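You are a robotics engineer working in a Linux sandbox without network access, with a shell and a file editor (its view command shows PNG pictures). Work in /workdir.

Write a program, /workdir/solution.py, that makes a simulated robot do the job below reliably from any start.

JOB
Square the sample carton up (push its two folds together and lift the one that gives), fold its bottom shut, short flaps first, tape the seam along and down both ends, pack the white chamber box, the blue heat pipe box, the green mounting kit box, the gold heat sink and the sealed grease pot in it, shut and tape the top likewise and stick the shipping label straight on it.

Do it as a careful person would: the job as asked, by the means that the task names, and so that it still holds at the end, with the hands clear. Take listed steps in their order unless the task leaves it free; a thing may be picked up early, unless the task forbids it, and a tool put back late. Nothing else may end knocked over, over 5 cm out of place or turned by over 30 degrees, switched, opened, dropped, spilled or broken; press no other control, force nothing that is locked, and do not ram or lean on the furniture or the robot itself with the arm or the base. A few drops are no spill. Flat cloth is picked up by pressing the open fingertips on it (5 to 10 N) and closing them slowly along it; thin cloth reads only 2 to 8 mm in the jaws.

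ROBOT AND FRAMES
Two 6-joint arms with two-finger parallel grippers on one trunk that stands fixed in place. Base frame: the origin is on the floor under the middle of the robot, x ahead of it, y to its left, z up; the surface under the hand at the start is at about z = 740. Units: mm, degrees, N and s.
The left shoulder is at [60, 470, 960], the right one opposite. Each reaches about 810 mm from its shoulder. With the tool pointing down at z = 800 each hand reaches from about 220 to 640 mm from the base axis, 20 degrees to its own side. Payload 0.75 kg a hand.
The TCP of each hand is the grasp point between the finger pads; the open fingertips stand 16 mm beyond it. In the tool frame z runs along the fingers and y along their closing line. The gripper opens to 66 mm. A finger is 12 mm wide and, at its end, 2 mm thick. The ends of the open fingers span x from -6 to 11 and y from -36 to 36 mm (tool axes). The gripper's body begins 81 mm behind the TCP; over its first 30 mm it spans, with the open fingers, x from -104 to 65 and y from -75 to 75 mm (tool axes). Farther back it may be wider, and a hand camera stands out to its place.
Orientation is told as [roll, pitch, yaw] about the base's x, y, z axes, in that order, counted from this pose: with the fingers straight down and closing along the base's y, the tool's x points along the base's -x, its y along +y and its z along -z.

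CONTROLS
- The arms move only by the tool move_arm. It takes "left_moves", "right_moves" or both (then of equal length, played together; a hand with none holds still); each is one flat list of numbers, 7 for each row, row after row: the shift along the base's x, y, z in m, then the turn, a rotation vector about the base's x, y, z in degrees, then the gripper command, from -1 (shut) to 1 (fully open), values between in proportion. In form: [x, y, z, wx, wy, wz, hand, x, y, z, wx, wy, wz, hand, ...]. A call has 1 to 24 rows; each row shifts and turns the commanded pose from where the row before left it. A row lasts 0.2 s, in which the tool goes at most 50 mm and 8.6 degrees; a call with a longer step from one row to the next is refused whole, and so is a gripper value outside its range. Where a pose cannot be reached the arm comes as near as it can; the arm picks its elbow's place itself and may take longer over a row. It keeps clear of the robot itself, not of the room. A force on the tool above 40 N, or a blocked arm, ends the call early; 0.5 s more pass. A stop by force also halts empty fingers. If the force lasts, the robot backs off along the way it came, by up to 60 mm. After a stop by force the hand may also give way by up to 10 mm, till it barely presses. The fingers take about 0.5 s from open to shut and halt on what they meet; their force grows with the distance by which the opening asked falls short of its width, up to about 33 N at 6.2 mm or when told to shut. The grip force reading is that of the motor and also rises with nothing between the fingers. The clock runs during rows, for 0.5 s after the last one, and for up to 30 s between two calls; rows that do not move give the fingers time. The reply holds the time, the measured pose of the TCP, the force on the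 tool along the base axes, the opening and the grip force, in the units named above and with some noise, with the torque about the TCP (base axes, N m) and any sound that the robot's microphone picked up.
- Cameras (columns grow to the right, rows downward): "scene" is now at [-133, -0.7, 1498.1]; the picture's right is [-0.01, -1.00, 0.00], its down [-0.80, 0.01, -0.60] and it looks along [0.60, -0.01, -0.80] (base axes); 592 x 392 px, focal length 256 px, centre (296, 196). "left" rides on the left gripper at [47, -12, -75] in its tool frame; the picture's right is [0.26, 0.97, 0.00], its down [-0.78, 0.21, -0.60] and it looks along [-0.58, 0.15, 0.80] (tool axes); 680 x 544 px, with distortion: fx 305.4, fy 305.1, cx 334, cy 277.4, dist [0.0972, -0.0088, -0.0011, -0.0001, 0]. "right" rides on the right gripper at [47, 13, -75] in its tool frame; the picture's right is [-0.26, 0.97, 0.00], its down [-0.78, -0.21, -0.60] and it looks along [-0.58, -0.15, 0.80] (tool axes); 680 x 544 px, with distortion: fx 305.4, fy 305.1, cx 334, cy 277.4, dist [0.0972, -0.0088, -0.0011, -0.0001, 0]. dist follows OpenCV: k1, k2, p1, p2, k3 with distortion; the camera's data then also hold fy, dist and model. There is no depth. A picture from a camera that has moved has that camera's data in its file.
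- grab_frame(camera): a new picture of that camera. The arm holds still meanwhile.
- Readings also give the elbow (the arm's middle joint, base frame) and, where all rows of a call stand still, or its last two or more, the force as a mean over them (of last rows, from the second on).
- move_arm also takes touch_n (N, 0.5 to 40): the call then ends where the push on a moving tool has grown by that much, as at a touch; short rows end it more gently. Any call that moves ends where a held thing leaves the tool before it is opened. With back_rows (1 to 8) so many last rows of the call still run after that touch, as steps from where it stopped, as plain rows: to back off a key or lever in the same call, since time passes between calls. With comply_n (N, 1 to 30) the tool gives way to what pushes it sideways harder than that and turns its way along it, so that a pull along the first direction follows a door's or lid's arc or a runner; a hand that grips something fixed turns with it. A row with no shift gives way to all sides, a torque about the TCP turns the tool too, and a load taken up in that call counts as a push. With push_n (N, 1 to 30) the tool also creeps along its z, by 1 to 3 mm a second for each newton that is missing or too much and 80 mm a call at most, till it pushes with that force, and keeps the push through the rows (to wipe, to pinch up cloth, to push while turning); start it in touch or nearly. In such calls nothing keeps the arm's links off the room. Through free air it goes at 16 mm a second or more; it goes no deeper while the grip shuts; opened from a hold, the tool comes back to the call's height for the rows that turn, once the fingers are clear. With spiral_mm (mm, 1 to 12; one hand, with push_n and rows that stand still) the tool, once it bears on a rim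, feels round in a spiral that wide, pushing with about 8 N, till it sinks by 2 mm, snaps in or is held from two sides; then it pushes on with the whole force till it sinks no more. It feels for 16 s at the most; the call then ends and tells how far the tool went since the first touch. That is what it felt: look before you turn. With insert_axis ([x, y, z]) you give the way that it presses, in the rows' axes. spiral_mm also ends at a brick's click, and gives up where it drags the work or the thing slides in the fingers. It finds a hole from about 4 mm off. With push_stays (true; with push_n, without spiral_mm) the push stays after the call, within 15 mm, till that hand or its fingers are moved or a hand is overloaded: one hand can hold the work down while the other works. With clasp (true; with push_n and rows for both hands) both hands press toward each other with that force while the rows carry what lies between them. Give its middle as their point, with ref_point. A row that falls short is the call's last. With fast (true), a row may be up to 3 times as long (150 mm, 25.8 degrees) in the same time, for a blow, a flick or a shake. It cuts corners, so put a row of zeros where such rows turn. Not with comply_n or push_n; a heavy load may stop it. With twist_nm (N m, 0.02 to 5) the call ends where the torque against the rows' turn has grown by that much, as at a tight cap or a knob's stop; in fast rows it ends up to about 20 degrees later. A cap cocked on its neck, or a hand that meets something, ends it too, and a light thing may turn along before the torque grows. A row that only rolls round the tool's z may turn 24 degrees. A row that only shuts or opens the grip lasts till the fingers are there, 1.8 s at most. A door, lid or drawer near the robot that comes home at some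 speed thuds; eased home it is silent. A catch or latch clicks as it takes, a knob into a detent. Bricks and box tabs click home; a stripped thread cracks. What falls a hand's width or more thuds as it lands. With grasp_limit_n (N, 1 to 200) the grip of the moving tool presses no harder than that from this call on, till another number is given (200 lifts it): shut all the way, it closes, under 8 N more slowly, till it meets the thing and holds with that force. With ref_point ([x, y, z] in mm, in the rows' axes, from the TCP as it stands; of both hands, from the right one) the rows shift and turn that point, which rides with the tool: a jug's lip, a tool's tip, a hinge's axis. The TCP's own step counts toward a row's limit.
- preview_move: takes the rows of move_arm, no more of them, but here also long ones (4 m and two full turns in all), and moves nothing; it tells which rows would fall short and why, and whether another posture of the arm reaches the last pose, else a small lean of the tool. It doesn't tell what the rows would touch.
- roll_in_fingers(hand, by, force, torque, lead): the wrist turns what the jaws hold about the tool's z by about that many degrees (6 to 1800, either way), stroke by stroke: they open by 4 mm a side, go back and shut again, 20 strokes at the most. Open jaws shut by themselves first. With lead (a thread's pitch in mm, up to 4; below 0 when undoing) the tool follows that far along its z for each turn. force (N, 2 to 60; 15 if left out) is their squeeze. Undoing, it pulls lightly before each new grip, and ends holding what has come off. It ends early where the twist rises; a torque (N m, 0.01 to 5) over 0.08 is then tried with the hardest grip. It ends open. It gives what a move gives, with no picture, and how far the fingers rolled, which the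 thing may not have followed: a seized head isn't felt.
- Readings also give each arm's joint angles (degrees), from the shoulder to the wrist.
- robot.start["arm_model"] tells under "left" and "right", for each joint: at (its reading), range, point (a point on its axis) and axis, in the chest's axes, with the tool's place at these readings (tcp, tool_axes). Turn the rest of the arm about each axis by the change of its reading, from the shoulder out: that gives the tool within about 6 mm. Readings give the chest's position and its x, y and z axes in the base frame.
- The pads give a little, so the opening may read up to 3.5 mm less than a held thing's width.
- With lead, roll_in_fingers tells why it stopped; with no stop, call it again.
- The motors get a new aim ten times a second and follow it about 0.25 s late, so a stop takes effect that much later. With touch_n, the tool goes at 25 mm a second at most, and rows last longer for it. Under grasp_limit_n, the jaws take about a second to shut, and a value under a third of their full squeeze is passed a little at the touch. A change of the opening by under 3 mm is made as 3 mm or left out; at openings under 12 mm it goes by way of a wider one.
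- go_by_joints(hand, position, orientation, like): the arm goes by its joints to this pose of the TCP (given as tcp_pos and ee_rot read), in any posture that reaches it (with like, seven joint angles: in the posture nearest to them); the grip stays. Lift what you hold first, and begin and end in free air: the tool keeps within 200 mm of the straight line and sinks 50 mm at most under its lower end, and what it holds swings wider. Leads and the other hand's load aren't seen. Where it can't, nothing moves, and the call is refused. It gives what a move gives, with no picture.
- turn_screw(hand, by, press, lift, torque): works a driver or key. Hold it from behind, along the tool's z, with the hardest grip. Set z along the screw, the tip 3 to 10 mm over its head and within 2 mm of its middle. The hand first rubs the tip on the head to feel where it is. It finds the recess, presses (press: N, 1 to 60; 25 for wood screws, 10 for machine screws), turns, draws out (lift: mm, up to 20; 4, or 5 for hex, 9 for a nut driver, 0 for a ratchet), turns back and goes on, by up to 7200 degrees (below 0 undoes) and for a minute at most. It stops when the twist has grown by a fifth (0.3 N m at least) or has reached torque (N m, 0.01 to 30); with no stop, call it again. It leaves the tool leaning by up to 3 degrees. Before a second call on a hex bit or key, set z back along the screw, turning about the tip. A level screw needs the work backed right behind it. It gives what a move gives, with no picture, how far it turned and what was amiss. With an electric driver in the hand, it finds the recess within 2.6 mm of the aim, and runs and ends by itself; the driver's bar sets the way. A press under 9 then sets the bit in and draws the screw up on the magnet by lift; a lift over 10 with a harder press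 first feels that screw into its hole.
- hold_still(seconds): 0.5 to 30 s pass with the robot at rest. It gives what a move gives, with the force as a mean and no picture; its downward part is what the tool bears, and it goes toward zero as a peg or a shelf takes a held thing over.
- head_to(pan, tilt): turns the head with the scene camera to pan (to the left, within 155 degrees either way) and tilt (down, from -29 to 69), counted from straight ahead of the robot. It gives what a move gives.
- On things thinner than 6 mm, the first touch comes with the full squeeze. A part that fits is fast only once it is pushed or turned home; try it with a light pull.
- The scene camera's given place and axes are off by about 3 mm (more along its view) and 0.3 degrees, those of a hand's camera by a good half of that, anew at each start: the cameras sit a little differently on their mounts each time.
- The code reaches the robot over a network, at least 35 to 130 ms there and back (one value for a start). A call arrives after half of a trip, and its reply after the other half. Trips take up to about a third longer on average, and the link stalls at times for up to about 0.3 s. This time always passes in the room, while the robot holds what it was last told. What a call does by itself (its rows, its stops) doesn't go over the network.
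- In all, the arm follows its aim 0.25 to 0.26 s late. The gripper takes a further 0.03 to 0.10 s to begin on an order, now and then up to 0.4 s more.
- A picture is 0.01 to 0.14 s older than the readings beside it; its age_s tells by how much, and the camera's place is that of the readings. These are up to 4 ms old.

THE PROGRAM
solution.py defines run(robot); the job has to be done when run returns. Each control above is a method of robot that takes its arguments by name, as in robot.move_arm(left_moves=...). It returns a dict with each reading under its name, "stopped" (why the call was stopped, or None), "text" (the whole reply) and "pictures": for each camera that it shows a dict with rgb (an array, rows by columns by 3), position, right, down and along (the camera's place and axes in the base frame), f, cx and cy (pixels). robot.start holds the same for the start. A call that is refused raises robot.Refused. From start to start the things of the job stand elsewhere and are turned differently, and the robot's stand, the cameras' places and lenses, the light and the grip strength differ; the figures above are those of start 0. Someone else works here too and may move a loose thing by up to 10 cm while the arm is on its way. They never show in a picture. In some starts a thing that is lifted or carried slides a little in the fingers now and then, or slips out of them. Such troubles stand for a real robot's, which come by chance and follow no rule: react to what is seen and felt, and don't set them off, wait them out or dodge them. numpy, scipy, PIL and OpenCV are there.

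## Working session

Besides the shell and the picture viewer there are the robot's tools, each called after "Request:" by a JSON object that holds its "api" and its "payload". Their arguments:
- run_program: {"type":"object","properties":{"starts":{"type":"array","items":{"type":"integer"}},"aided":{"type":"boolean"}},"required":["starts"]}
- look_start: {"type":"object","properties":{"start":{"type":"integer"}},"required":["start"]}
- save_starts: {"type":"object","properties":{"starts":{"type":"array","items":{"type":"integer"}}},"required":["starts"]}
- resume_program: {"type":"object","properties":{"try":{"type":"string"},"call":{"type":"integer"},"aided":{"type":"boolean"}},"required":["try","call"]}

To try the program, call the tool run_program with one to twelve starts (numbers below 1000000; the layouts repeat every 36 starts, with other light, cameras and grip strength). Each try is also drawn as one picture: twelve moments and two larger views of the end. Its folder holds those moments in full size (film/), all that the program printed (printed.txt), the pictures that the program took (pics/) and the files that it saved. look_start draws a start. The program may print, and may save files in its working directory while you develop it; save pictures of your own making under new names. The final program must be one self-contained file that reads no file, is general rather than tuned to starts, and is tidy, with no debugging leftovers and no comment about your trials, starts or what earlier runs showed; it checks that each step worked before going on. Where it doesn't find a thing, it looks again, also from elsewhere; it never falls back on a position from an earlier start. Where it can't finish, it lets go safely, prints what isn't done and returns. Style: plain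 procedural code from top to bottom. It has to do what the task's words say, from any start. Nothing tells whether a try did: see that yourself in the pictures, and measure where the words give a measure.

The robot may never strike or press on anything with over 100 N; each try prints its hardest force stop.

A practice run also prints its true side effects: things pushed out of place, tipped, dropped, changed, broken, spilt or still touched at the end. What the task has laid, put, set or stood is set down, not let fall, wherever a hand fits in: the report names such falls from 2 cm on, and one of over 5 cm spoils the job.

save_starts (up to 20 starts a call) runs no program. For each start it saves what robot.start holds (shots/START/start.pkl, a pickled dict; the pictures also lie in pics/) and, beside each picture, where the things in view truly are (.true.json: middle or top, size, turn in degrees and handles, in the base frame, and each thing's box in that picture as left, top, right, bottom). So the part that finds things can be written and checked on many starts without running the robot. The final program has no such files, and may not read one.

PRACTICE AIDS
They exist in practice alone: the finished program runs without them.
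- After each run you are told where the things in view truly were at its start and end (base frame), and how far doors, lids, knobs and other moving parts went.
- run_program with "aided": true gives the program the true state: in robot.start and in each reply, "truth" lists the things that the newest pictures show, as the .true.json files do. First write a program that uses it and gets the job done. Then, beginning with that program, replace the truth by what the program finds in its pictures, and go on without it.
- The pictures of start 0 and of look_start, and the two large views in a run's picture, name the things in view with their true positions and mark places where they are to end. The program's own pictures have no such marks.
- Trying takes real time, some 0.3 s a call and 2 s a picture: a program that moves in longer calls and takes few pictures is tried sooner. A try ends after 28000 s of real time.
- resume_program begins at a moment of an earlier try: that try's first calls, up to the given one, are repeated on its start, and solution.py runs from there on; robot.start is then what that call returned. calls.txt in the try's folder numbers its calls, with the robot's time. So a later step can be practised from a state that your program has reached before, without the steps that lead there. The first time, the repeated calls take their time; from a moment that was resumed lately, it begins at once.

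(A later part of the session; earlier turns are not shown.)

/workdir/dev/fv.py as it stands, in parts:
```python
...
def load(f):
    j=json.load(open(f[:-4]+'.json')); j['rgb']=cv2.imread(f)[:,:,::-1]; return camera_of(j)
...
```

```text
truly, at the start (base frame, mm): sample carton middle [348.0, -132.0, 742.0], turned -77.0 degrees; white chamber box middle [367.0, 106.0, 754.0], turned -92.0 degrees; sample carton inside top [305.0, -141.0, 828.0], turned -77.0 degrees; blue heat pipe box middle [640.0, -83.0, 753.0], turned 96.0 degrees; green mounting kit box middle [612.0, 112.0, 755.0], turned -160.0 degrees; gold heat sink middle [456.0, 146.0, 755.0], turned 20.0 degrees; sealed grease pot middle [365.0, 286.0, 757.0], turned 178.0 degrees; shipping label middle [670.0, -459.0, 815.0], turned -72.0 degrees; sample carton left wall middle [340.0, -97.0, 749.0], turned to 2.0 degrees (shut 90.0, open 0.0); sample carton back wall middle [385.0, -297.0, 752.0], turned to 178.0 degrees (shut 90.0, open 0.0); sample carton front top flap middle [440.0, -111.0, 742.0], turned to 0.0 degrees (shut 90.0, open 0.0); sample carton left top flap middle [428.0, -78.0, 749.0], turned to 0.0 degrees (shut 90.0, open 0.0); sample carton back top flap middle [477.0, -277.0, 752.0], turned to 0.0 degrees (shut 90.0, open 0.0); sample carton front bottom flap middle [256.0, -152.0, 742.0], turned to 0.0 degrees (shut 90.0, open 0.0); sample carton left bottom flap middle [253.0, -117.0, 749.0], turned to 0.0 degrees (shut 90.0, open 0.0); sample carton back bottom flap middle [294.0, -318.0, 752.0], turned to 0.0 degrees (shut 90.0, open 0.0)
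truly, at the end (base frame, mm): sample carton middle [312.0, -77.0, 792.0], turned 159.0 degrees; shipping label middle [330.0, -40.0, 845.0], turned 69.0 degrees; red tape gun middle [431.0, -523.0, 769.0], turned 12.0 degrees; sample carton back top flap middle [358.0, 45.0, 843.0], turned to 90.0 degrees (shut 90.0, open 0.0); sample carton front top flap middle [328.0, -37.0, 843.0], turned to 90.0 degrees (shut 90.0, open 0.0); sample carton back wall middle [373.0, 85.0, 792.0], turned to 90.6 degrees (shut 90.0, open 0.0); sample carton right top flap middle [269.0, 33.0, 839.0], turned to 89.7 degrees (shut 90.0, open 0.0); sample carton left top flap middle [416.0, -24.0, 839.0], turned to 89.7 degrees (shut 90.0, open 0.0); sample carton right wall middle [229.0, 48.0, 792.0], turned to 89.4 degrees (shut 90.0, open 0.0)
truly, parts that move: sample carton left wall turns from 90 (shut) to 0 (open) degrees: 2 at the start, 2 to 135 on the way, 89.4 at the end; sample carton back wall turns from 90 (shut) to 0 (open) degrees: 178 at the start, 45 to 178 on the way, 90.6 at the end; sample carton front top flap turns from 90 (shut) to 0 (open) degrees: 0 at the start, -87 to 90.8 on the way, 90 at the end; sample carton left top flap turns from 90 (shut) to 0 (open) degrees: 0 at the start, 0 to 113.8 on the way, 89.7 at the end; sample carton back top flap turns from 90 (shut) to 0 (open) degrees: 0 at the start, -79.6 to 90.3 on the way, 90 at the end; sample carton front bottom flap turns from 90 (shut) to 0 (open) degrees: 0 at the start, 0 to 90.3 on the way, 90 at the end; sample carton left bottom flap turns from 90 (shut) to 0 (open) degrees: 0 at the start, 0 to 150.1 on the way, 89.7 at the end; sample carton back bottom flap turns from 90 (shut)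 to 0 (open) degrees: 0 at the start, 0 to 90.5 on the way, 90 at the end
clear_table: stopped in row 1 (left hand): the held thing left the tool; the commanded pose is now the measured one
The carton is packed, taped and labelled.

start 46: the program ran to its end; ended at 1015 s after 537 calls; force stops 0; side effects: none; picture: runs/046_start46/film.png
truly, at the start (base frame, mm): sample carton middle [324.0, -42.0, 742.0], turned -86.0 degrees; white chamber box middle [272.0, 257.0, 754.0], turned 48.0 degrees; sample carton inside top [280.0, -45.0, 828.0], turned -86.0 degrees; blue heat pipe box middle [614.0, 69.0, 753.0], turned 72.0 degrees; green mounting kit box middle [309.0, 142.0, 755.0], turned 115.0 degrees; gold heat sink middle [519.0, 330.0, 755.0], turned -31.0 degrees; sealed grease pot middle [449.0, 145.0, 757.0], turned -135.0 degrees; shipping label middle [575.0, -334.0, 815.0], turned -91.0 degrees; sample carton back wall middle [335.0, -212.0, 752.0], turned to 178.0 degrees (shut 90.0, open 0.0); sample carton back top flap middle [428.0, -206.0, 752.0], turned to 0.0 degrees (shut 90.0, open 0.0); sample carton left wall middle [322.0, -7.0, 749.0], turned to 2.0 degrees (shut 90.0, open 0.0); sample carton back bottom flap middle [241.0, -218.0, 752.0], turned to 0.0 degrees (shut 90.0, open 0.0); sample carton front top flap middle [418.0, -37.0, 742.0], turned to 0.0 degrees (shut 90.0, open 0.0); sample carton front bottom flap middle [231.0, -48.0, 742.0], turned to 0.0 degrees (shut 90.0, open 0.0); sample carton left top flap middle [412.0, -2.0, 749.0], turned to 0.0 degrees (shut 90.0, open 0.0); sample carton left bottom flap middle [232.0, -13.0, 749.0], turned to 0.0 degrees (shut 90.0, open 0.0)
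truly, at the end (base frame, mm): sample carton middle [316.0, -74.0, 792.0], turned 160.0 degrees; shipping label middle [326.0, -35.0, 845.0], turned 68.0 degrees; red tape gun middle [376.0, -483.0, 769.0], turned 10.0 degrees; sample carton back top flap middle [356.0, 50.0, 843.0], turned to 90.0 degrees (shut 90.0, open 0.0); sample carton back wall middle [371.0, 91.0, 792.0], turned to 91.5 degrees (shut 90.0, open 0.0); label feeder middle [601.0, -334.0, 777.0], turned -91.0 degrees; sample carton front top flap middle [330.0, -33.0, 843.0], turned to 90.1 degrees (shut 90.0, open 0.0); sample carton right top flap middle [270.0, 36.0, 839.0], turned to 89.8 degrees (shut 90.0, open 0.0); sample carton left top flap middle [417.0, -19.0, 839.0], turned to 89.8 degrees (shut 90.0, open 0.0); sample carton right wall middle [229.0, 50.0, 792.0], turned to 88.5 degrees (shut 90.0, open 0.0)
truly, parts that move: sample carton back wall turns from 90 (shut) to 0 (open) degrees: 178 at the start, 45 to 178 on the way, 91.5 at the end; sample carton back top flap turns from 90 (shut) to 0 (open) degrees: 0 at the start, -81.3 to 90.3 on the way, 90 at the end; sample carton left wall turns from 90 (shut) to 0 (open) degrees: 2 at the start, 2 to 135 on the way, 88.5 at the end; sample carton back bottom flap turns from 90 (shut) to 0 (open) degrees: 0 at the start, 0 to 90.3 on the way, 90 at the end; sample carton front top flap turns from 90 (shut) to 0 (open) degrees: 0 at the start, -78.9 to 90.2 on the way, 90.1 at the end; sample carton front bottom flap turns from 90 (shut) to 0 (open) degrees: 0 at the start, 0 to 90.3 on the way, 90 at the end; sample carton left top flap turns from 90 (shut) to 0 (open) degrees: 0 at the start, -0.2 to 107.7 on the way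, 89.8 at the end; sample carton left bottom flap turns from 90 (shut) to 0 (open) degrees: 0 at the start, 0 to 155.3 on the way, 89.7 at the end
clear_table: stopped in row 7 (left hand): the held thing left the tool; the commanded pose is now the measured one
pack: the grip missed the gold thing
The carton is packed, taped and labelled.

start 48: the program ran to its end; ended at 1150 s after 612 calls; force stops 0; side effects: none; picture: runs/046_start48/film.png
truly, at the start (base frame, mm): sample carton middle [405.0, -95.0, 742.0], turned -90.0 degrees; white chamber box middle [307.0, 148.0, 754.0], turned -104.0 degrees; sample carton inside top [360.0, -95.0, 828.0], turned -90.0 degrees; blue heat pipe box middle [346.0, 300.0, 753.0], turned -56.0 degrees; green mounting kit box middle [633.0, -178.0, 755.0], turned -169.0 degrees; gold heat sink middle [600.0, -34.0, 755.0], turned -32.0 degrees; sealed grease pot middle [645.0, 92.0, 757.0], turned -96.0 degrees; shipping label middle [620.0, -445.0, 815.0], turned -90.0 degrees; sample carton back wall middle [405.0, -265.0, 752.0], turned to 178.0 degrees (shut 90.0, open 0.0); sample carton back bottom flap middle [311.0, -265.0, 752.0], turned to 0.0 degrees (shut 90.0, open 0.0); sample carton back top flap middle [499.0, -265.0, 752.0], turned to 0.0 degrees (shut 90.0, open 0.0); sample carton front bottom flap middle [311.0, -95.0, 742.0], turned to 0.0 degrees (shut 90.0, open 0.0); sample carton left bottom flap middle [315.0, -60.0, 749.0], turned to 0.0 degrees (shut 90.0, open 0.0); sample carton left wall middle [405.0, -60.0, 749.0], turned to 2.0 degrees (shut 90.0, open 0.0); sample carton front top flap middle [499.0, -95.0, 742.0], turned to 0.0 degrees (shut 90.0, open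 0.0); sample carton left top flap middle [495.0, -60.0, 749.0], turned to 0.0 degrees (shut 90.0, open 0.0)
truly, at the end (base frame, mm): sample carton middle [314.0, -69.0, 792.0], turned 158.0 degrees; shipping label middle [330.0, -32.0, 845.0], turned 66.0 degrees; red tape gun middle [435.0, -528.0, 769.0], turned 7.0 degrees; sample carton back top flap middle [364.0, 52.0, 843.0], turned to 90.1 degrees (shut 90.0, open 0.0); sample carton back wall middle [380.0, 92.0, 792.0], turned to 89.6 degrees (shut 90.0, open 0.0); sample carton right top flap middle [274.0, 41.0, 839.0], turned to 89.9 degrees (shut 90.0, open 0.0); sample carton front top flap middle [330.0, -29.0, 843.0], turned to 90.2 degrees (shut 90.0, open 0.0); sample carton right wall middle [234.0, 57.0, 792.0], turned to 90.4 degrees (shut 90.0, open 0.0); sample carton left top flap middle [420.0, -18.0, 839.0], turned to 89.9 degrees (shut 90.0, open 0.0); label feeder middle [646.0, -445.0, 777.0], turned -90.0 degrees
truly, parts that move: sample carton back wall turns from 90 (shut) to 0 (open) degrees: 178 at the start, 45 to 178 on the way, 89.6 at the end; sample carton back bottom flap turns from 90 (shut) to 0 (open) degrees: 0 at the start, 0 to 90.4 on the way, 90 at the end; sample carton back top flap turns from 90 (shut) to 0 (open) degrees: 0 at the start, -82.8 to 90.3 on the way, 90.1 at the end; sample carton front bottom flap turns from 90 (shut) to 0 (open) degrees: 0 at the start, 0 to 90.4 on the way, 90 at the end; sample carton left bottom flap turns from 90 (shut) to 0 (open) degrees: 0 at the start, 0 to 152.3 on the way, 89.7 at the end; sample carton left wall turns from 90 (shut) to 0 (open) degrees: 2 at the start, 2 to 135 on the way, 90.4 at the end; sample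 carton front top flap turns from 90 (shut) to 0 (open) degrees: 0 at the start, -86.6 to 90.8 on the way, 90.2 at the end; sample carton left top flap turns from 90 (shut) to 0 (open) degrees: 0 at the start, -0.1 to 113.7 on the way, 89.9 at the end
tape_bottom: tape is lacking on the near end and the top
The carton is packed, taped and labelled.

start 50: the program ran to its end; ended at 941 s after 504 calls; force stops 0; side effects: none; picture: runs/046_start50/film.png
truly, at the start (base frame, mm): sample carton middle [336.0, -89.0, 742.0], turned -90.0 degrees; white chamber box middle [304.0, 242.0, 754.0], turned -48.0 degrees; sample carton inside top [291.0, -89.0, 828.0], turned -90.0 degrees; blue heat pipe box middle [379.0, 133.0, 753.0], turned 170.0 degrees; green mounting kit box middle [453.0, 252.0, 755.0], turned 25.0 degrees; gold heat sink middle [546.0, -4.0, 755.0], turned 96.0 degrees; sealed grease pot middle [245.0, 135.0, 757.0], turned 64.0 degrees; shipping label middle [588.0, -340.0, 815.0], turned -87.0 degrees; sample carton left wall middle [336.0, -54.0, 749.0], turned to 2.0 degrees (shut 90.0, open 0.0); sample carton left bottom flap middle [246.0, -54.0, 749.0], turned to 0.0 degrees (shut 90.0, open 0.0); sample carton front bottom flap middle [242.0, -89.0, 742.0], turned to 0.0 degrees (shut 90.0, open 0.0); sample carton left top flap middle [426.0, -55.0, 749.0], turned to 0.0 degrees (shut 90.0, open 0.0); sample carton front top flap middle [430.0, -90.0, 742.0], turned to 0.0 degrees (shut 90.0, open 0.0); sample carton back wall middle [335.0, -259.0, 752.0], turned to 178.0 degrees (shut 90.0, open 0.0); sample carton back bottom flap middle [241.0, -259.0, 752.0], turned to 0.0 degrees (shut 90.0, open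 0.0); sample carton back top flap middle [429.0, -260.0, 752.0], turned to 0.0 degrees (shut 90.0, open 0.0)
truly, at the end (base frame, mm): sample carton middle [307.0, -69.0, 792.0], turned 160.0 degrees; shipping label middle [316.0, -30.0, 846.0], turned 67.0 degrees; red tape gun middle [365.0, -478.0, 769.0], turned 10.0 degrees; sample carton back top flap middle [351.0, 54.0, 843.0], turned to 90.0 degrees (shut 90.0, open 0.0); sample carton back wall middle [366.0, 94.0, 792.0], turned to 90.7 degrees (shut 90.0, open 0.0); sample carton right top flap middle [263.0, 40.0, 839.0], turned to 89.7 degrees (shut 90.0, open 0.0); sample carton front top flap middle [322.0, -29.0, 843.0], turned to 89.5 degrees (shut 90.0, open 0.0); label feeder middle [614.0, -338.0, 777.0], turned -87.0 degrees; sample carton right wall middle [222.0, 55.0, 792.0], turned to 89.3 degrees (shut 90.0, open 0.0); sample carton left top flap middle [410.0, -15.0, 839.0], turned to 89.7 degrees (shut 90.0, open 0.0)
truly, parts that move: sample carton left wall turns from 90 (shut) to 0 (open) degrees: 2 at the start, 2 to 135 on the way, 89.3 at the end; sample carton left bottom flap turns from 90 (shut) to 0 (open) degrees: 0 at the start, 0 to 154.7 on the way, 89.7 at the end; sample carton front bottom flap turns from 90 (shut) to 0 (open) degrees: 0 at the start, -0.9 to 90.3 on the way, 90 at the end; sample carton left top flap turns from 90 (shut) to 0 (open) degrees: 0 at the start, 0 to 110.1 on the way, 89.7 at the end; sample carton front top flap turns from 90 (shut) to 0 (open) degrees: 0 at the start, -83.2 to 89.6 on the way, 89.5 at the end; sample carton back wall turns from 90 (shut) to 0 (open) degrees: 178 at the start, 45 to 178 on the way, 90.7 at the end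; sample carton back bottom flap turns from 90 (shut) to 0 (open) degrees: 0 at the start, -1 to 90.3 on the way, 90 at the end; sample carton back top flap turns from 90 (shut) to 0 (open) degrees: 0 at the start, -80.5 to 90.3 on the way, 90 at the end
clear_table: the gold is not where it was
clear_table: stopped in row 7 (left hand): the held thing left the tool; the commanded pose is now the measured one
The carton is packed, taped and labelled.

start 53: the program ran to its end; ended at 993 s after 527 calls; force stops 0; side effects: none; picture: runs/046_start53/film.png
truly, at the start (base frame, mm): white chamber box middle [251.0, 279.0, 754.0], turned 73.0 degrees; sample carton inside top [257.0, 57.0, 828.0], turned -83.0 degrees; blue heat pipe box middle [445.0, 312.0, 753.0], turned -87.0 degrees; green mounting kit box middle [557.0, 6.0, 755.0], turned 6.0 degrees; gold heat sink middle [355.0, 296.0, 755.0], turned -61.0 degrees; sealed grease pot middle [349.0, 391.0, 757.0], turned -117.0 degrees; shipping label middle [620.0, -253.0, 815.0], turned -104.0 degrees; red tape gun middle [369.0, -381.0, 769.0], turned 10.0 degrees; sample carton left top flap middle [387.0, 107.0, 749.0], turned to 0.0 degrees (shut 90.0, open 0.0); sample carton left wall middle [297.0, 97.0, 749.0], turned to 2.0 degrees (shut 90.0, open 0.0); sample carton front top flap middle [394.0, 73.0, 742.0], turned to 0.0 degrees (shut 90.0, open 0.0); sample carton left bottom flap middle [208.0, 86.0, 749.0], turned to 0.0 degrees (shut 90.0, open 0.0); carton leaflet middle [734.0, 111.0, 873.0], turned -88.0 degrees
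truly, at the end (base frame, mm): sample carton middle [326.0, -75.0, 792.0], turned 158.0 degrees; shipping label middle [346.0, -35.0, 845.0], turned -110.0 degrees; red tape gun middle [376.0, -382.0, 769.0], turned 11.0 degrees; sample carton back top flap middle [369.0, 48.0, 843.0], turned to 90.0 degrees (shut 90.0, open 0.0); sample carton front top flap middle [342.0, -35.0, 843.0], turned to 90.2 degrees (shut 90.0, open 0.0); sample carton right top flap middle [283.0, 37.0, 839.0], turned to 89.9 degrees (shut 90.0, open 0.0); sample carton left top flap middle [428.0, -24.0, 839.0], turned to 89.9 degrees (shut 90.0, open 0.0); sample carton right wall middle [242.0, 52.0, 792.0], turned to 88.0 degrees (shut 90.0, open 0.0)
truly, parts that move: sample carton left top flap turns from 90 (shut) to 0 (open) degrees: 0 at the start, 0 to 106.2 on the way, 89.9 at the end; sample carton left wall turns from 90 (shut) to 0 (open) degrees: 2 at the start, 2 to 135 on the way, 88 at the end; sample carton front top flap turns from 90 (shut) to 0 (open) degrees: 0 at the start, -81.6 to 90.3 on the way, 90.2 at the end; sample carton left bottom flap turns from 90 (shut) to 0 (open) degrees: 0 at the start, 0 to 155.1 on the way, 89.7 at the end; sample carton back wall turns from 90 (shut) to 0 (open) degrees: 178 at the start, 45 to 178 on the way, 92 at the end; sample carton back bottom flap turns from 90 (shut) to 0 (open) degrees: 0 at the start, -1.5 to 90.4 on the way, 90 at the end; sample carton back top flap turns from 90 (shut) to 0 (open) degrees: 0 at the start, -83.2 to 90.3 on the way, 90 at the end; sample carton front bottom flap turns from 90 (shut) to 0 (open) degrees: 0 at the start, -1.7 to 90.3 on the way, 90 at the end
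The carton is packed, taped and labelled.

start 55: the program ran to its end; ended at 932 s after 495 calls; force stops 0; side effects: none; picture: runs/046_start55/film.png
truly, at the start (base frame, mm): sample carton middle [312.0, -57.0, 742.0], turned -82.0 degrees; white chamber box middle [307.0, 156.0, 754.0], turned 100.0 degrees; sample carton inside top [268.0, -63.0, 828.0], turned -82.0 degrees; blue heat pipe box middle [460.0, 197.0, 753.0], turned -104.0 degrees; green mounting kit box middle [574.0, -177.0, 755.0], turned -20.0 degrees; gold heat sink middle [570.0, 286.0, 755.0], turned -51.0 degrees; sealed grease pot middle [328.0, 361.0, 757.0], turned 161.0 degrees; shipping label middle [657.0, -396.0, 815.0], turned -96.0 degrees; sample carton left wall middle [307.0, -22.0, 749.0], turned to 2.0 degrees (shut 90.0, open 0.0); sample carton back wall middle [337.0, -225.0, 752.0], turned to 178.0 degrees (shut 90.0, open 0.0); sample carton left top flap middle [396.0, -9.0, 749.0], turned to 0.0 degrees (shut 90.0, open 0.0); sample carton front top flap middle [405.0, -43.0, 742.0], turned to 0.0 degrees (shut 90.0, open 0.0); sample carton back top flap middle [430.0, -211.0, 752.0], turned to 0.0 degrees (shut 90.0, open 0.0); sample carton left bottom flap middle [218.0, -35.0, 749.0], turned to 0.0 degrees (shut 90.0, open 0.0); sample carton back bottom flap middle [244.0, -238.0, 752.0], turned to 0.0 degrees (shut 90.0, open 0.0)
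truly, at the end (base frame, mm): sample carton middle [313.0, -68.0, 792.0], turned 159.0 degrees; shipping label middle [333.0, -31.0, 845.0], turned 69.0 degrees; red tape gun middle [428.0, -473.0, 769.0], turned 10.0 degrees; sample carton back top flap middle [356.0, 55.0, 843.0], turned to 90.0 degrees (shut 90.0, open 0.0); sample carton back wall middle [372.0, 96.0, 792.0], turned to 91.8 degrees (shut 90.0, open 0.0); sample carton right top flap middle [270.0, 44.0, 839.0], turned to 89.9 degrees (shut 90.0, open 0.0); sample carton front top flap middle [329.0, -28.0, 843.0], turned to 90.2 degrees (shut 90.0, open 0.0); sample carton right wall middle [229.0, 59.0, 792.0], turned to 88.2 degrees (shut 90.0, open 0.0); sample carton left top flap middle [416.0, -16.0, 839.0], turned to 89.9 degrees (shut 90.0, open 0.0)
truly, parts that move: sample carton left wall turns from 90 (shut) to 0 (open) degrees: 2 at the start, 2 to 135 on the way, 88.2 at the end; sample carton back wall turns from 90 (shut) to 0 (open) degrees: 178 at the start, 45 to 178 on the way, 91.8 at the end; sample carton left top flap turns from 90 (shut) to 0 (open) degrees: 0 at the start, -0.4 to 113.7 on the way, 89.9 at the end; sample carton front top flap turns from 90 (shut) to 0 (open) degrees: 0 at the start, -82.3 to 90.6 on the way, 90.2 at the end; sample carton back top flap turns from 90 (shut) to 0 (open) degrees: 0 at the start, -79.3 to 90.3 on the way, 90 at the end; sample carton left bottom flap turns from 90 (shut) to 0 (open) degrees: 0 at the start, 0 to 151.1 on the way, 89.7 at the end; sample carton back bottom flap turns from 90 (shut) to 0 (open) degrees: 0 at the start, -0.8 to 90.4 on the way, 90 at the end; sample carton front bottom flap turns from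 90 (shut) to 0 (open) degrees: 0 at the start, -0.3 to 90.3 on the way, 90 at the end
clear_table: stopped in row 5 (left hand): the held thing left the tool; the commanded pose is now the measured one
The carton is packed, taped and labelled.

start 57: the program ran to its end; ended at 1083 s after 554 calls; force stops 0; side effects: none; picture: runs/046_start57/film.png
truly, at the start (base frame, mm): sample carton middle [348.0, -21.0, 742.0], turned -78.0 degrees; white chamber box middle [346.0, 201.0, 754.0], turned -70.0 degrees; sample carton inside top [305.0, -30.0, 828.0], turned -78.0 degrees; blue heat pipe box middle [418.0, 385.0, 753.0], turned -36.0 degrees; green mounting kit box middle [510.0, 144.0, 755.0], turned 35.0 degrees; gold heat sink middle [599.0, -38.0, 755.0], turned -132.0 degrees; sealed grease pot middle [257.0, 318.0, 757.0], turned -78.0 degrees; shipping label middle [636.0, -358.0, 815.0], turned -101.0 degrees; sample carton back wall middle [383.0, -187.0, 752.0], turned to 178.0 degrees (shut 90.0, open 0.0); sample carton back bottom flap middle [291.0, -206.0, 752.0], turned to 0.0 degrees (shut 90.0, open 0.0); sample carton left wall middle [341.0, 14.0, 749.0], turned to 2.0 degrees (shut 90.0, open 0.0); sample carton front bottom flap middle [256.0, -40.0, 742.0], turned to 0.0 degrees (shut 90.0, open 0.0); sample carton left bottom flap middle [253.0, -5.0, 749.0], turned to 0.0 degrees (shut 90.0, open 0.0); sample carton back top flap middle [475.0, -168.0, 752.0], turned to 0.0 degrees (shut 90.0, open 0.0); sample carton front top flap middle [440.0, -2.0, 742.0], turned to 0.0 degrees (shut 90.0, open 0.0); sample carton left top flap middle [429.0, 32.0, 749.0], turned to 0.0 degrees (shut 90.0, open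 0.0)
truly, at the end (base frame, mm): sample carton middle [310.0, -70.0, 792.0], turned 160.0 degrees; shipping label middle [325.0, -32.0, 845.0], turned 68.0 degrees; red tape gun middle [423.0, -429.0, 769.0], turned 11.0 degrees; sample carton back top flap middle [353.0, 53.0, 843.0], turned to 90.0 degrees (shut 90.0, open 0.0); sample carton back wall middle [368.0, 93.0, 792.0], turned to 91.0 degrees (shut 90.0, open 0.0); sample carton front top flap middle [325.0, -30.0, 843.0], turned to 90.1 degrees (shut 90.0, open 0.0); sample carton right top flap middle [265.0, 39.0, 839.0], turned to 89.8 degrees (shut 90.0, open 0.0); sample carton left top flap middle [412.0, -16.0, 839.0], turned to 89.8 degrees (shut 90.0, open 0.0); sample carton right wall middle [225.0, 54.0, 792.0], turned to 89.0 degrees (shut 90.0, open 0.0); label feeder middle [661.0, -363.0, 777.0], turned -101.0 degrees
truly, parts that move: sample carton back wall turns from 90 (shut) to 0 (open) degrees: 178 at the start, 45 to 178 on the way, 91 at the end; sample carton back bottom flap turns from 90 (shut) to 0 (open) degrees: 0 at the start, 0 to 90.4 on the way, 90 at the end; sample carton left wall turns from 90 (shut) to 0 (open) degrees: 2 at the start, 2 to 135 on the way, 89 at the end; sample carton front bottom flap turns from 90 (shut) to 0 (open) degrees: 0 at the start, 0 to 90.4 on the way, 90 at the end; sample carton left bottom flap turns from 90 (shut) to 0 (open) degrees: 0 at the start, 0 to 154.7 on the way, 89.7 at the end; sample carton back top flap turns from 90 (shut) to 0 (open) degrees: 0 at the start, -81.2 to 90.3 on the way, 90 at the end; sample carton front top flap turns from 90 (shut) to 0 (open) degrees: 0 at the start, -83.6 to 90.2 on the way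, 90.1 at the end; sample carton left top flap turns from 90 (shut) to 0 (open) degrees: 0 at the start, -0.1 to 113.8 on the way, 89.8 at the end
pack: the grip missed the gold thing
pack: stopped in row 1 (right hand): the held thing left the tool; the commanded pose is now the measured one
The carton is packed, taped and labelled.

start 62: the program ran to its end; ended at 944 s after 484 calls; force stops 1, the hardest at 40 N; side effects: none; picture: runs/046_start62/film.png
truly, at the start (base frame, mm): sample carton middle [386.0, 93.0, 742.0], turned -100.0 degrees; white chamber box middle [231.0, 364.0, 754.0], turned 78.0 degrees; sample carton inside top [342.0, 101.0, 828.0], turned -100.0 degrees; blue heat pipe box middle [415.0, 355.0, 753.0], turned -92.0 degrees; green mounting kit box middle [535.0, 306.0, 755.0], turned 30.0 degrees; gold heat sink middle [344.0, 411.0, 755.0], turned 2.0 degrees; sealed grease pot middle [491.0, 393.0, 757.0], turned -170.0 degrees; shipping label middle [570.0, -245.0, 815.0], turned -90.0 degrees; sample carton back wall middle [357.0, -74.0, 752.0], turned to 178.0 degrees (shut 90.0, open 0.0); sample carton back bottom flap middle [265.0, -58.0, 752.0], turned to 0.0 degrees (shut 90.0, open 0.0); sample carton back top flap middle [449.0, -90.0, 752.0], turned to 0.0 degrees (shut 90.0, open 0.0); sample carton left wall middle [392.0, 128.0, 749.0], turned to 2.0 degrees (shut 90.0, open 0.0); sample carton front bottom flap middle [293.0, 109.0, 742.0], turned to 0.0 degrees (shut 90.0, open 0.0); sample carton front top flap middle [478.0, 77.0, 742.0], turned to 0.0 degrees (shut 90.0, open 0.0); sample carton left bottom flap middle [303.0, 143.0, 749.0], turned to 0.0 degrees (shut 90.0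, open 0.0); sample carton left top flap middle [481.0, 112.0, 749.0], turned to 0.0 degrees (shut 90.0, open 0.0)
truly, at the end (base frame, mm): sample carton middle [337.0, -84.0, 792.0], turned 162.0 degrees; shipping label middle [357.0, -44.0, 845.0], turned 74.0 degrees; red tape gun middle [381.0, -328.0, 769.0], turned 11.0 degrees; sample carton front top flap middle [350.0, -43.0, 843.0], turned to 90.2 degrees (shut 90.0, open 0.0); sample carton back top flap middle [371.0, 42.0, 843.0], turned to 90.0 degrees (shut 90.0, open 0.0); sample carton back wall middle [384.0, 83.0, 792.0], turned to 92.0 degrees (shut 90.0, open 0.0); label feeder middle [596.0, -245.0, 777.0], turned -90.0 degrees; sample carton right top flap middle [286.0, 25.0, 839.0], turned to 89.9 degrees (shut 90.0, open 0.0); sample carton left top flap middle [435.0, -26.0, 839.0], turned to 89.9 degrees (shut 90.0, open 0.0); sample carton right wall middle [244.0, 36.0, 792.0], turned to 88.0 degrees (shut 90.0, open 0.0)
truly, parts that move: sample carton back wall turns from 90 (shut) to 0 (open) degrees: 178 at the start, 45 to 178 on the way, 92 at the end; sample carton back bottom flap turns from 90 (shut) to 0 (open) degrees: 0 at the start, 0 to 90.3 on the way, 90 at the end; sample carton back top flap turns from 90 (shut) to 0 (open) degrees: 0 at the start, -80.7 to 90.3 on the way, 90 at the end; sample carton left wall turns from 90 (shut) to 0 (open) degrees: 2 at the start, 2 to 135 on the way, 88 at the end; sample carton front bottom flap turns from 90 (shut) to 0 (open) degrees: 0 at the start, 0 to 90.3 on the way, 90 at the end; sample carton front top flap turns from 90 (shut) to 0 (open) degrees: 0 at the start, -80.1 to 90.3 on the way, 90.2 at the end;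 sample carton left bottom flap turns from 90 (shut) to 0 (open) degrees: 0 at the start, 0 to 152 on the way, 89.7 at the end; sample carton left top flap turns from 90 (shut) to 0 (open) degrees: 0 at the start, -0.3 to 111.7 on the way, 89.9 at the end
The carton is packed, taped and labelled.

start 64: the program ran to its end; ended at 998 s after 501 calls; force stops 0; side effects: none; picture: runs/046_start64/film.png
truly, at the start (base frame, mm): sample carton middle [420.0, -136.0, 742.0], turned -87.0 degrees; white chamber box middle [273.0, 143.0, 754.0], turned -85.0 degrees; sample carton inside top [376.0, -138.0, 828.0], turned -87.0 degrees; blue heat pipe box middle [448.0, 136.0, 753.0], turned -91.0 degrees; green mounting kit box middle [402.0, 327.0, 755.0], turned -20.0 degrees; gold heat sink middle [360.0, 159.0, 755.0], turned -85.0 degrees; sealed grease pot middle [597.0, 100.0, 757.0], turned 127.0 degrees; shipping label middle [737.0, -415.0, 815.0], turned -109.0 degrees; sample carton back bottom flap middle [337.0, -311.0, 752.0], turned to 0.0 degrees (shut 90.0, open 0.0); sample carton front bottom flap middle [327.0, -141.0, 742.0], turned to 0.0 degrees (shut 90.0, open 0.0); sample carton back wall middle [430.0, -305.0, 752.0], turned to 178.0 degrees (shut 90.0, open 0.0); sample carton left bottom flap middle [328.0, -106.0, 749.0], turned to 0.0 degrees (shut 90.0, open 0.0); sample carton left wall middle [418.0, -101.0, 749.0], turned to 2.0 degrees (shut 90.0, open 0.0); sample carton back top flap middle [524.0, -300.0, 752.0], turned to 0.0 degrees (shut 90.0, open 0.0); sample carton front top flap middle [514.0, -130.0, 742.0], turned to 0.0 degrees (shut 90.0, open 0.0); sample carton left top flap middle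 [508.0, -95.0, 749.0], turned to 0.0 degrees (shut 90.0, open 0.0)
truly, at the end (base frame, mm): sample carton middle [302.0, -67.0, 792.0], turned 160.0 degrees; shipping label middle [326.0, -29.0, 846.0], turned 71.0 degrees; red tape gun middle [421.0, -531.0, 769.0], turned 10.0 degrees; sample carton back top flap middle [348.0, 55.0, 843.0], turned to 90.0 degrees (shut 90.0, open 0.0); sample carton back wall middle [363.0, 96.0, 792.0], turned to 89.9 degrees (shut 90.0, open 0.0); sample carton right top flap middle [259.0, 42.0, 839.0], turned to 89.7 degrees (shut 90.0, open 0.0); sample carton front top flap middle [317.0, -27.0, 843.0], turned to 90.0 degrees (shut 90.0, open 0.0); sample carton right wall middle [219.0, 57.0, 792.0], turned to 90.1 degrees (shut 90.0, open 0.0); sample carton left top flap middle [407.0, -13.0, 839.0], turned to 89.7 degrees (shut 90.0, open 0.0)
truly, parts that move: sample carton back bottom flap turns from 90 (shut) to 0 (open) degrees: 0 at the start, -1.5 to 90.3 on the way, 90 at the end; sample carton front bottom flap turns from 90 (shut) to 0 (open) degrees: 0 at the start, -1.5 to 90.3 on the way, 90 at the end; sample carton back wall turns from 90 (shut) to 0 (open) degrees: 178 at the start, 45 to 178 on the way, 89.9 at the end; sample carton left bottom flap turns from 90 (shut) to 0 (open) degrees: 0 at the start, 0 to 148.9 on the way, 89.7 at the end; sample carton left wall turns from 90 (shut) to 0 (open) degrees: 2 at the start, 2 to 135 on the way, 90.1 at the end; sample carton back top flap turns from 90 (shut) to 0 (open) degrees: 0 at the start, -80.2 to 90.3 on the way, 90 at the end; sample carton front top flap turns from 90 (shut) to 0 (open) degrees: 0 at the start, -82.1 to 90.6 on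 the way, 90 at the end; sample carton left top flap turns from 90 (shut) to 0 (open) degrees: 0 at the start, -0.1 to 111.3 on the way, 89.7 at the end
tape_bottom: the grip missed the tape gun
The carton is packed, taped and labelled.
```

```bash
cd /workdir; cmp solution.py /tmp/final_v2.py && echo same
```

```text
same
```

```bash
cd /workdir && timeout 120 python3 - <<'E'
import cv2, numpy as np, glob, re, json, os
def crop(f,box,size,tag):
    a=cv2.imread(f)[box[0]:box[1],box[2]:box[3]]; a=cv2.resize(a,size,interpolation=cv2.INTER_CUBIC); a=np.clip(a*(200/np.percentile(a,90)),0,255).astype(np.uint8); cv2.putText(a,tag,(3,14),0,0.45,(0,255,255),1); return a
rows=[]
for s in (71,37,43,45,46,48,50,53,55,57,62,64):
    d=f'runs/046_start{s}'; num=lambda f:int(os.path.basename(f).split('_')[0])
    far=[]
    for f in sorted(glob.glob(d+'/pics/*_right.png'),key=num):
        j=json.load(open(f[:-4]+'.json')); p=j['position']; al=j['along']
        if num(f)>100 and p[0]>430 and al[0]<-0.15 and al[1]>0.4 and -330<p[1]<-130 and p[2]>900: far.append((f,p[2]))
    sc=sorted(glob.glob(d+'/pics/*_scene.png'),key=num)
    bottom=[f for f,z in far if z>985][-1]; top=[f for f,z in far if z<=985][-1]
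    sb=[f for f in sc if num(f)<num(bottom)][-1]
    def blue(f):
        a=cv2.imread(f)[180:250,265:325].astype(int); return ((a[...,0]>a[...,2]*1.5)&(a[...,0]>30)).sum()
    mid=[f for f in sc if num(bottom)<num(f)<num(top)]; pk=max(mid,key=blue)
    B=(150,275,235,360)
    rows.append(np.hstack([crop(sb,B,(190,190),f'{s} bottom'),crop(bottom,(20,360,160,520),(190,190),'far end'),crop(pk,B,(190,190),'packed'),crop(top,(20,360,160,520),(190,190),'far end'),crop(sc[-1],B,(190,190),'end')]))
cv2.imwrite('/tmp/far.png',np.hstack([np.vstack(rows[:6]),np.vstack(rows[6:])]))
E
```

```text
Traceback (most recent call last):
  File "<stdin>", line 12, in <module>
IndexError: list index out of range
```

View /tmp/far.png

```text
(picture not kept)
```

```bash
cd /workdir && timeout 120 python3 - <<'E'
import cv2, numpy as np, glob, re, json, os
def crop(f,box,size,tag):
    a=cv2.imread(f)[box[0]:box[1],box[2]:box[3]]; a=cv2.resize(a,size,interpolation=cv2.INTER_CUBIC); a=np.clip(a*(200/np.percentile(a,90)),0,255).astype(np.uint8); cv2.putText(a,tag,(3,14),0,0.45,(0,255,255),1); return a
def cam(f):
    j=json.load(open(f[:-4]+'.json')); return np.array(j['position'],float),np.array(j['along'],float)
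refs=[cam('runs/042_start38/pics/517_right.png'),cam('runs/042_start38/pics/732_right.png')]; print(refs)
k=1000 if abs(refs[0][0]).max()<5 else 1
rows=[]
for s in (71,37,43,45,46,48,50,53,55,57,62,64):
    d=f'runs/046_start{s}'; num=lambda f:int(os.path.basename(f).split('_')[0])
    R=[f for f in sorted(glob.glob(d+'/pics/*_right.png'),key=num) if num(f)>100]
    def pick(ref):
        c=[np.linalg.norm(cam(f)[0]-ref[0])*k+200*np.linalg.norm(cam(f)[1]-ref[1]) for f in R]
        return [f for f,v in zip(R,c) if v<min(c)+20][-1]
    bottom,top=pick(refs[0]),pick(refs[1])
    sc=sorted(glob.glob(d+'/pics/*_scene.png'),key=num)
    sb=[f for f in sc if num(f)<num(bottom)][-1]
    def blue(f):
        a=cv2.imread(f)[180:250,265:325].astype(int); return ((a[...,0]>a[...,2]*1.5)&(a[...,0]>30)).sum()
    mid=[f for f in sc if num(bottom)<num(f)<num(top)] or sc; pk=max(mid,key=blue)
    B=(150,275,235,360); print(s,num(bottom),num(pk),num(top))
    rows.append(np.hstack([crop(sb,B,(190,190),f'{s} bottom'),crop(bottom,(20,360,160,520),(190,190),'far end'),crop(pk,B,(190,190),'packed'),crop(top,(20,360,160,520),(190,190),'far end'),crop(sc[-1],B,(190,190),'end')]))
cv2.imwrite('/tmp/check.png',np.hstack([np.vstack(rows[:6]),np.vstack(rows[6:])]))
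E
```

```text
[(array([ 509.8, -258.3, 1029.7]), array([ 0.1076,  0.6548, -0.7481])), (array([ 493.2, -186.8,  942.9]), array([ 0.0731,  0.6416, -0.7635]))]
71 310 415 512
37 338 441 545
43 287 384 476
45 325 450 555
46 314 449 546
48 397 528 624
50 318 419 512
53 323 432 539
55 296 399 503
57 292 469 565
62 271 383 492
64 310 415 514
```

View /tmp/check.png

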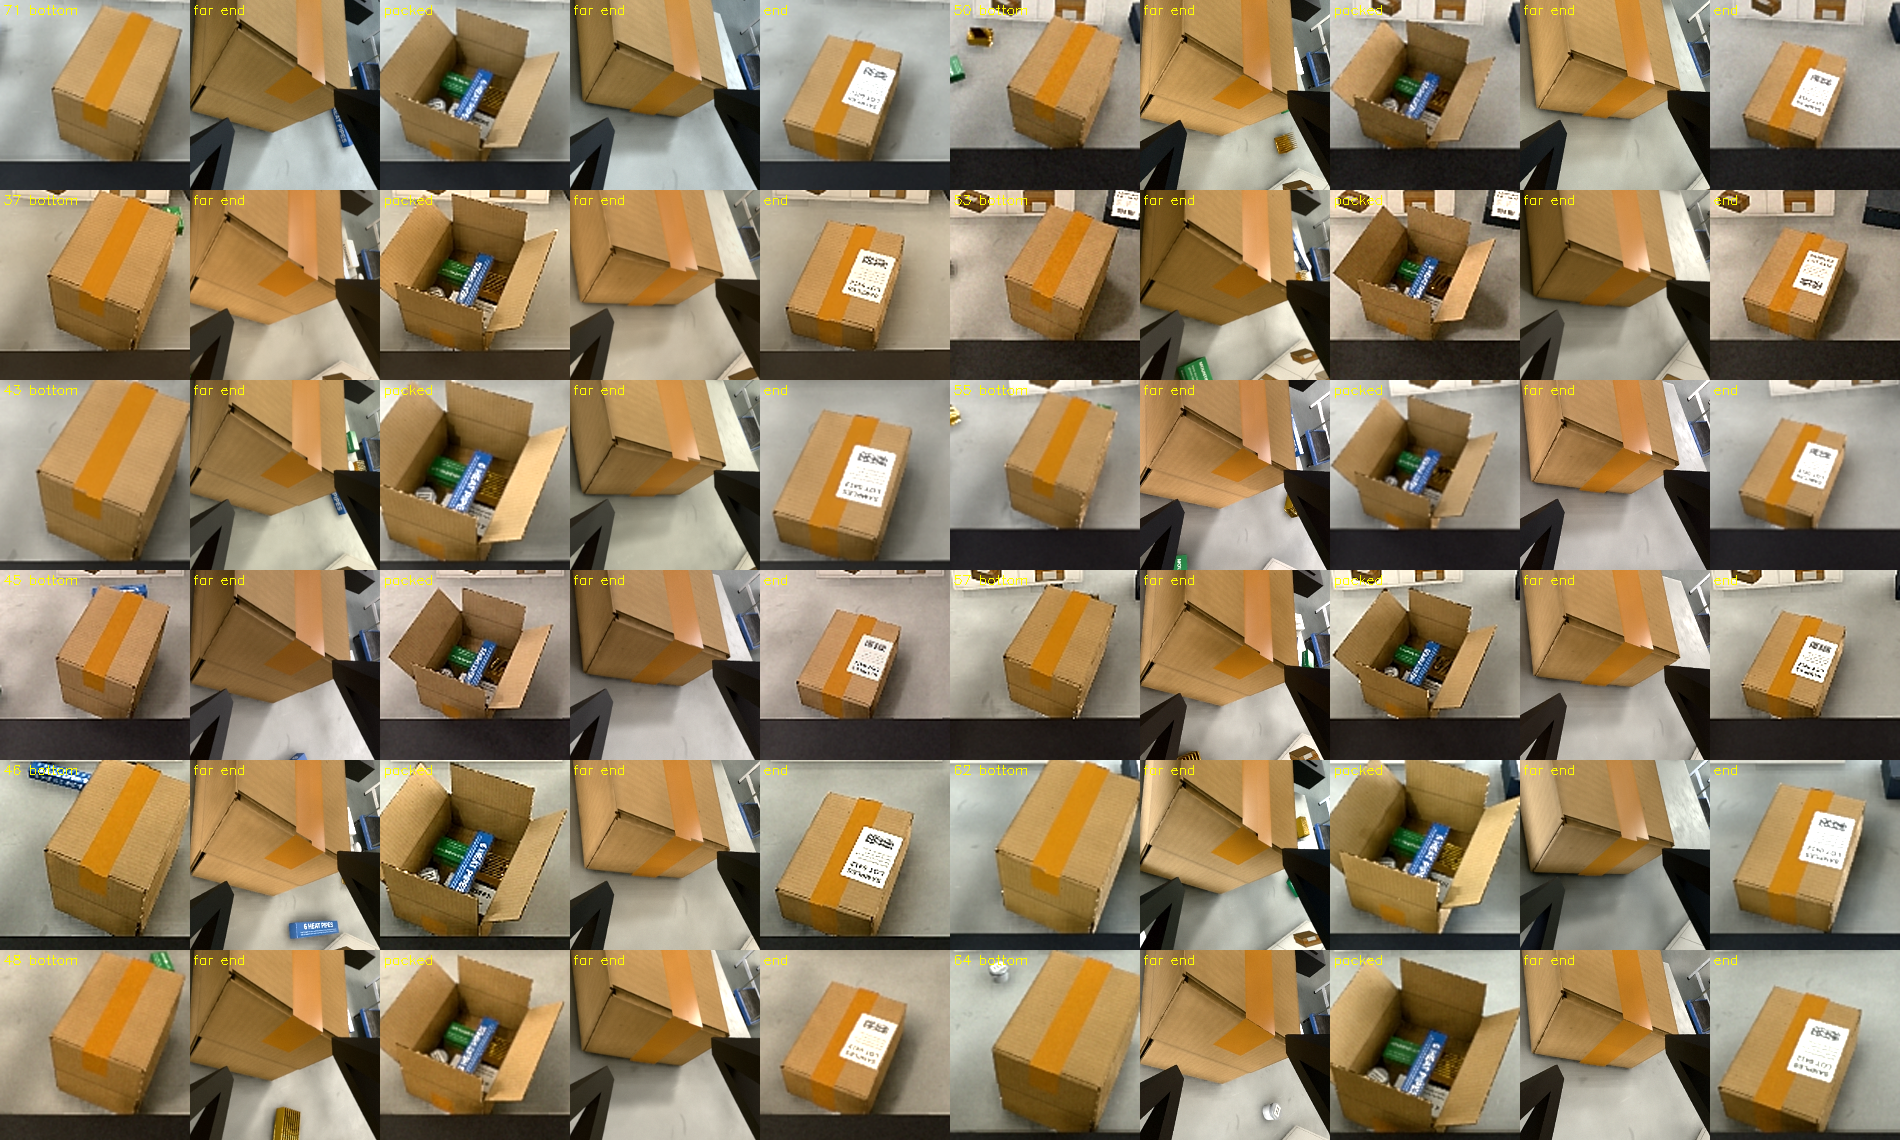

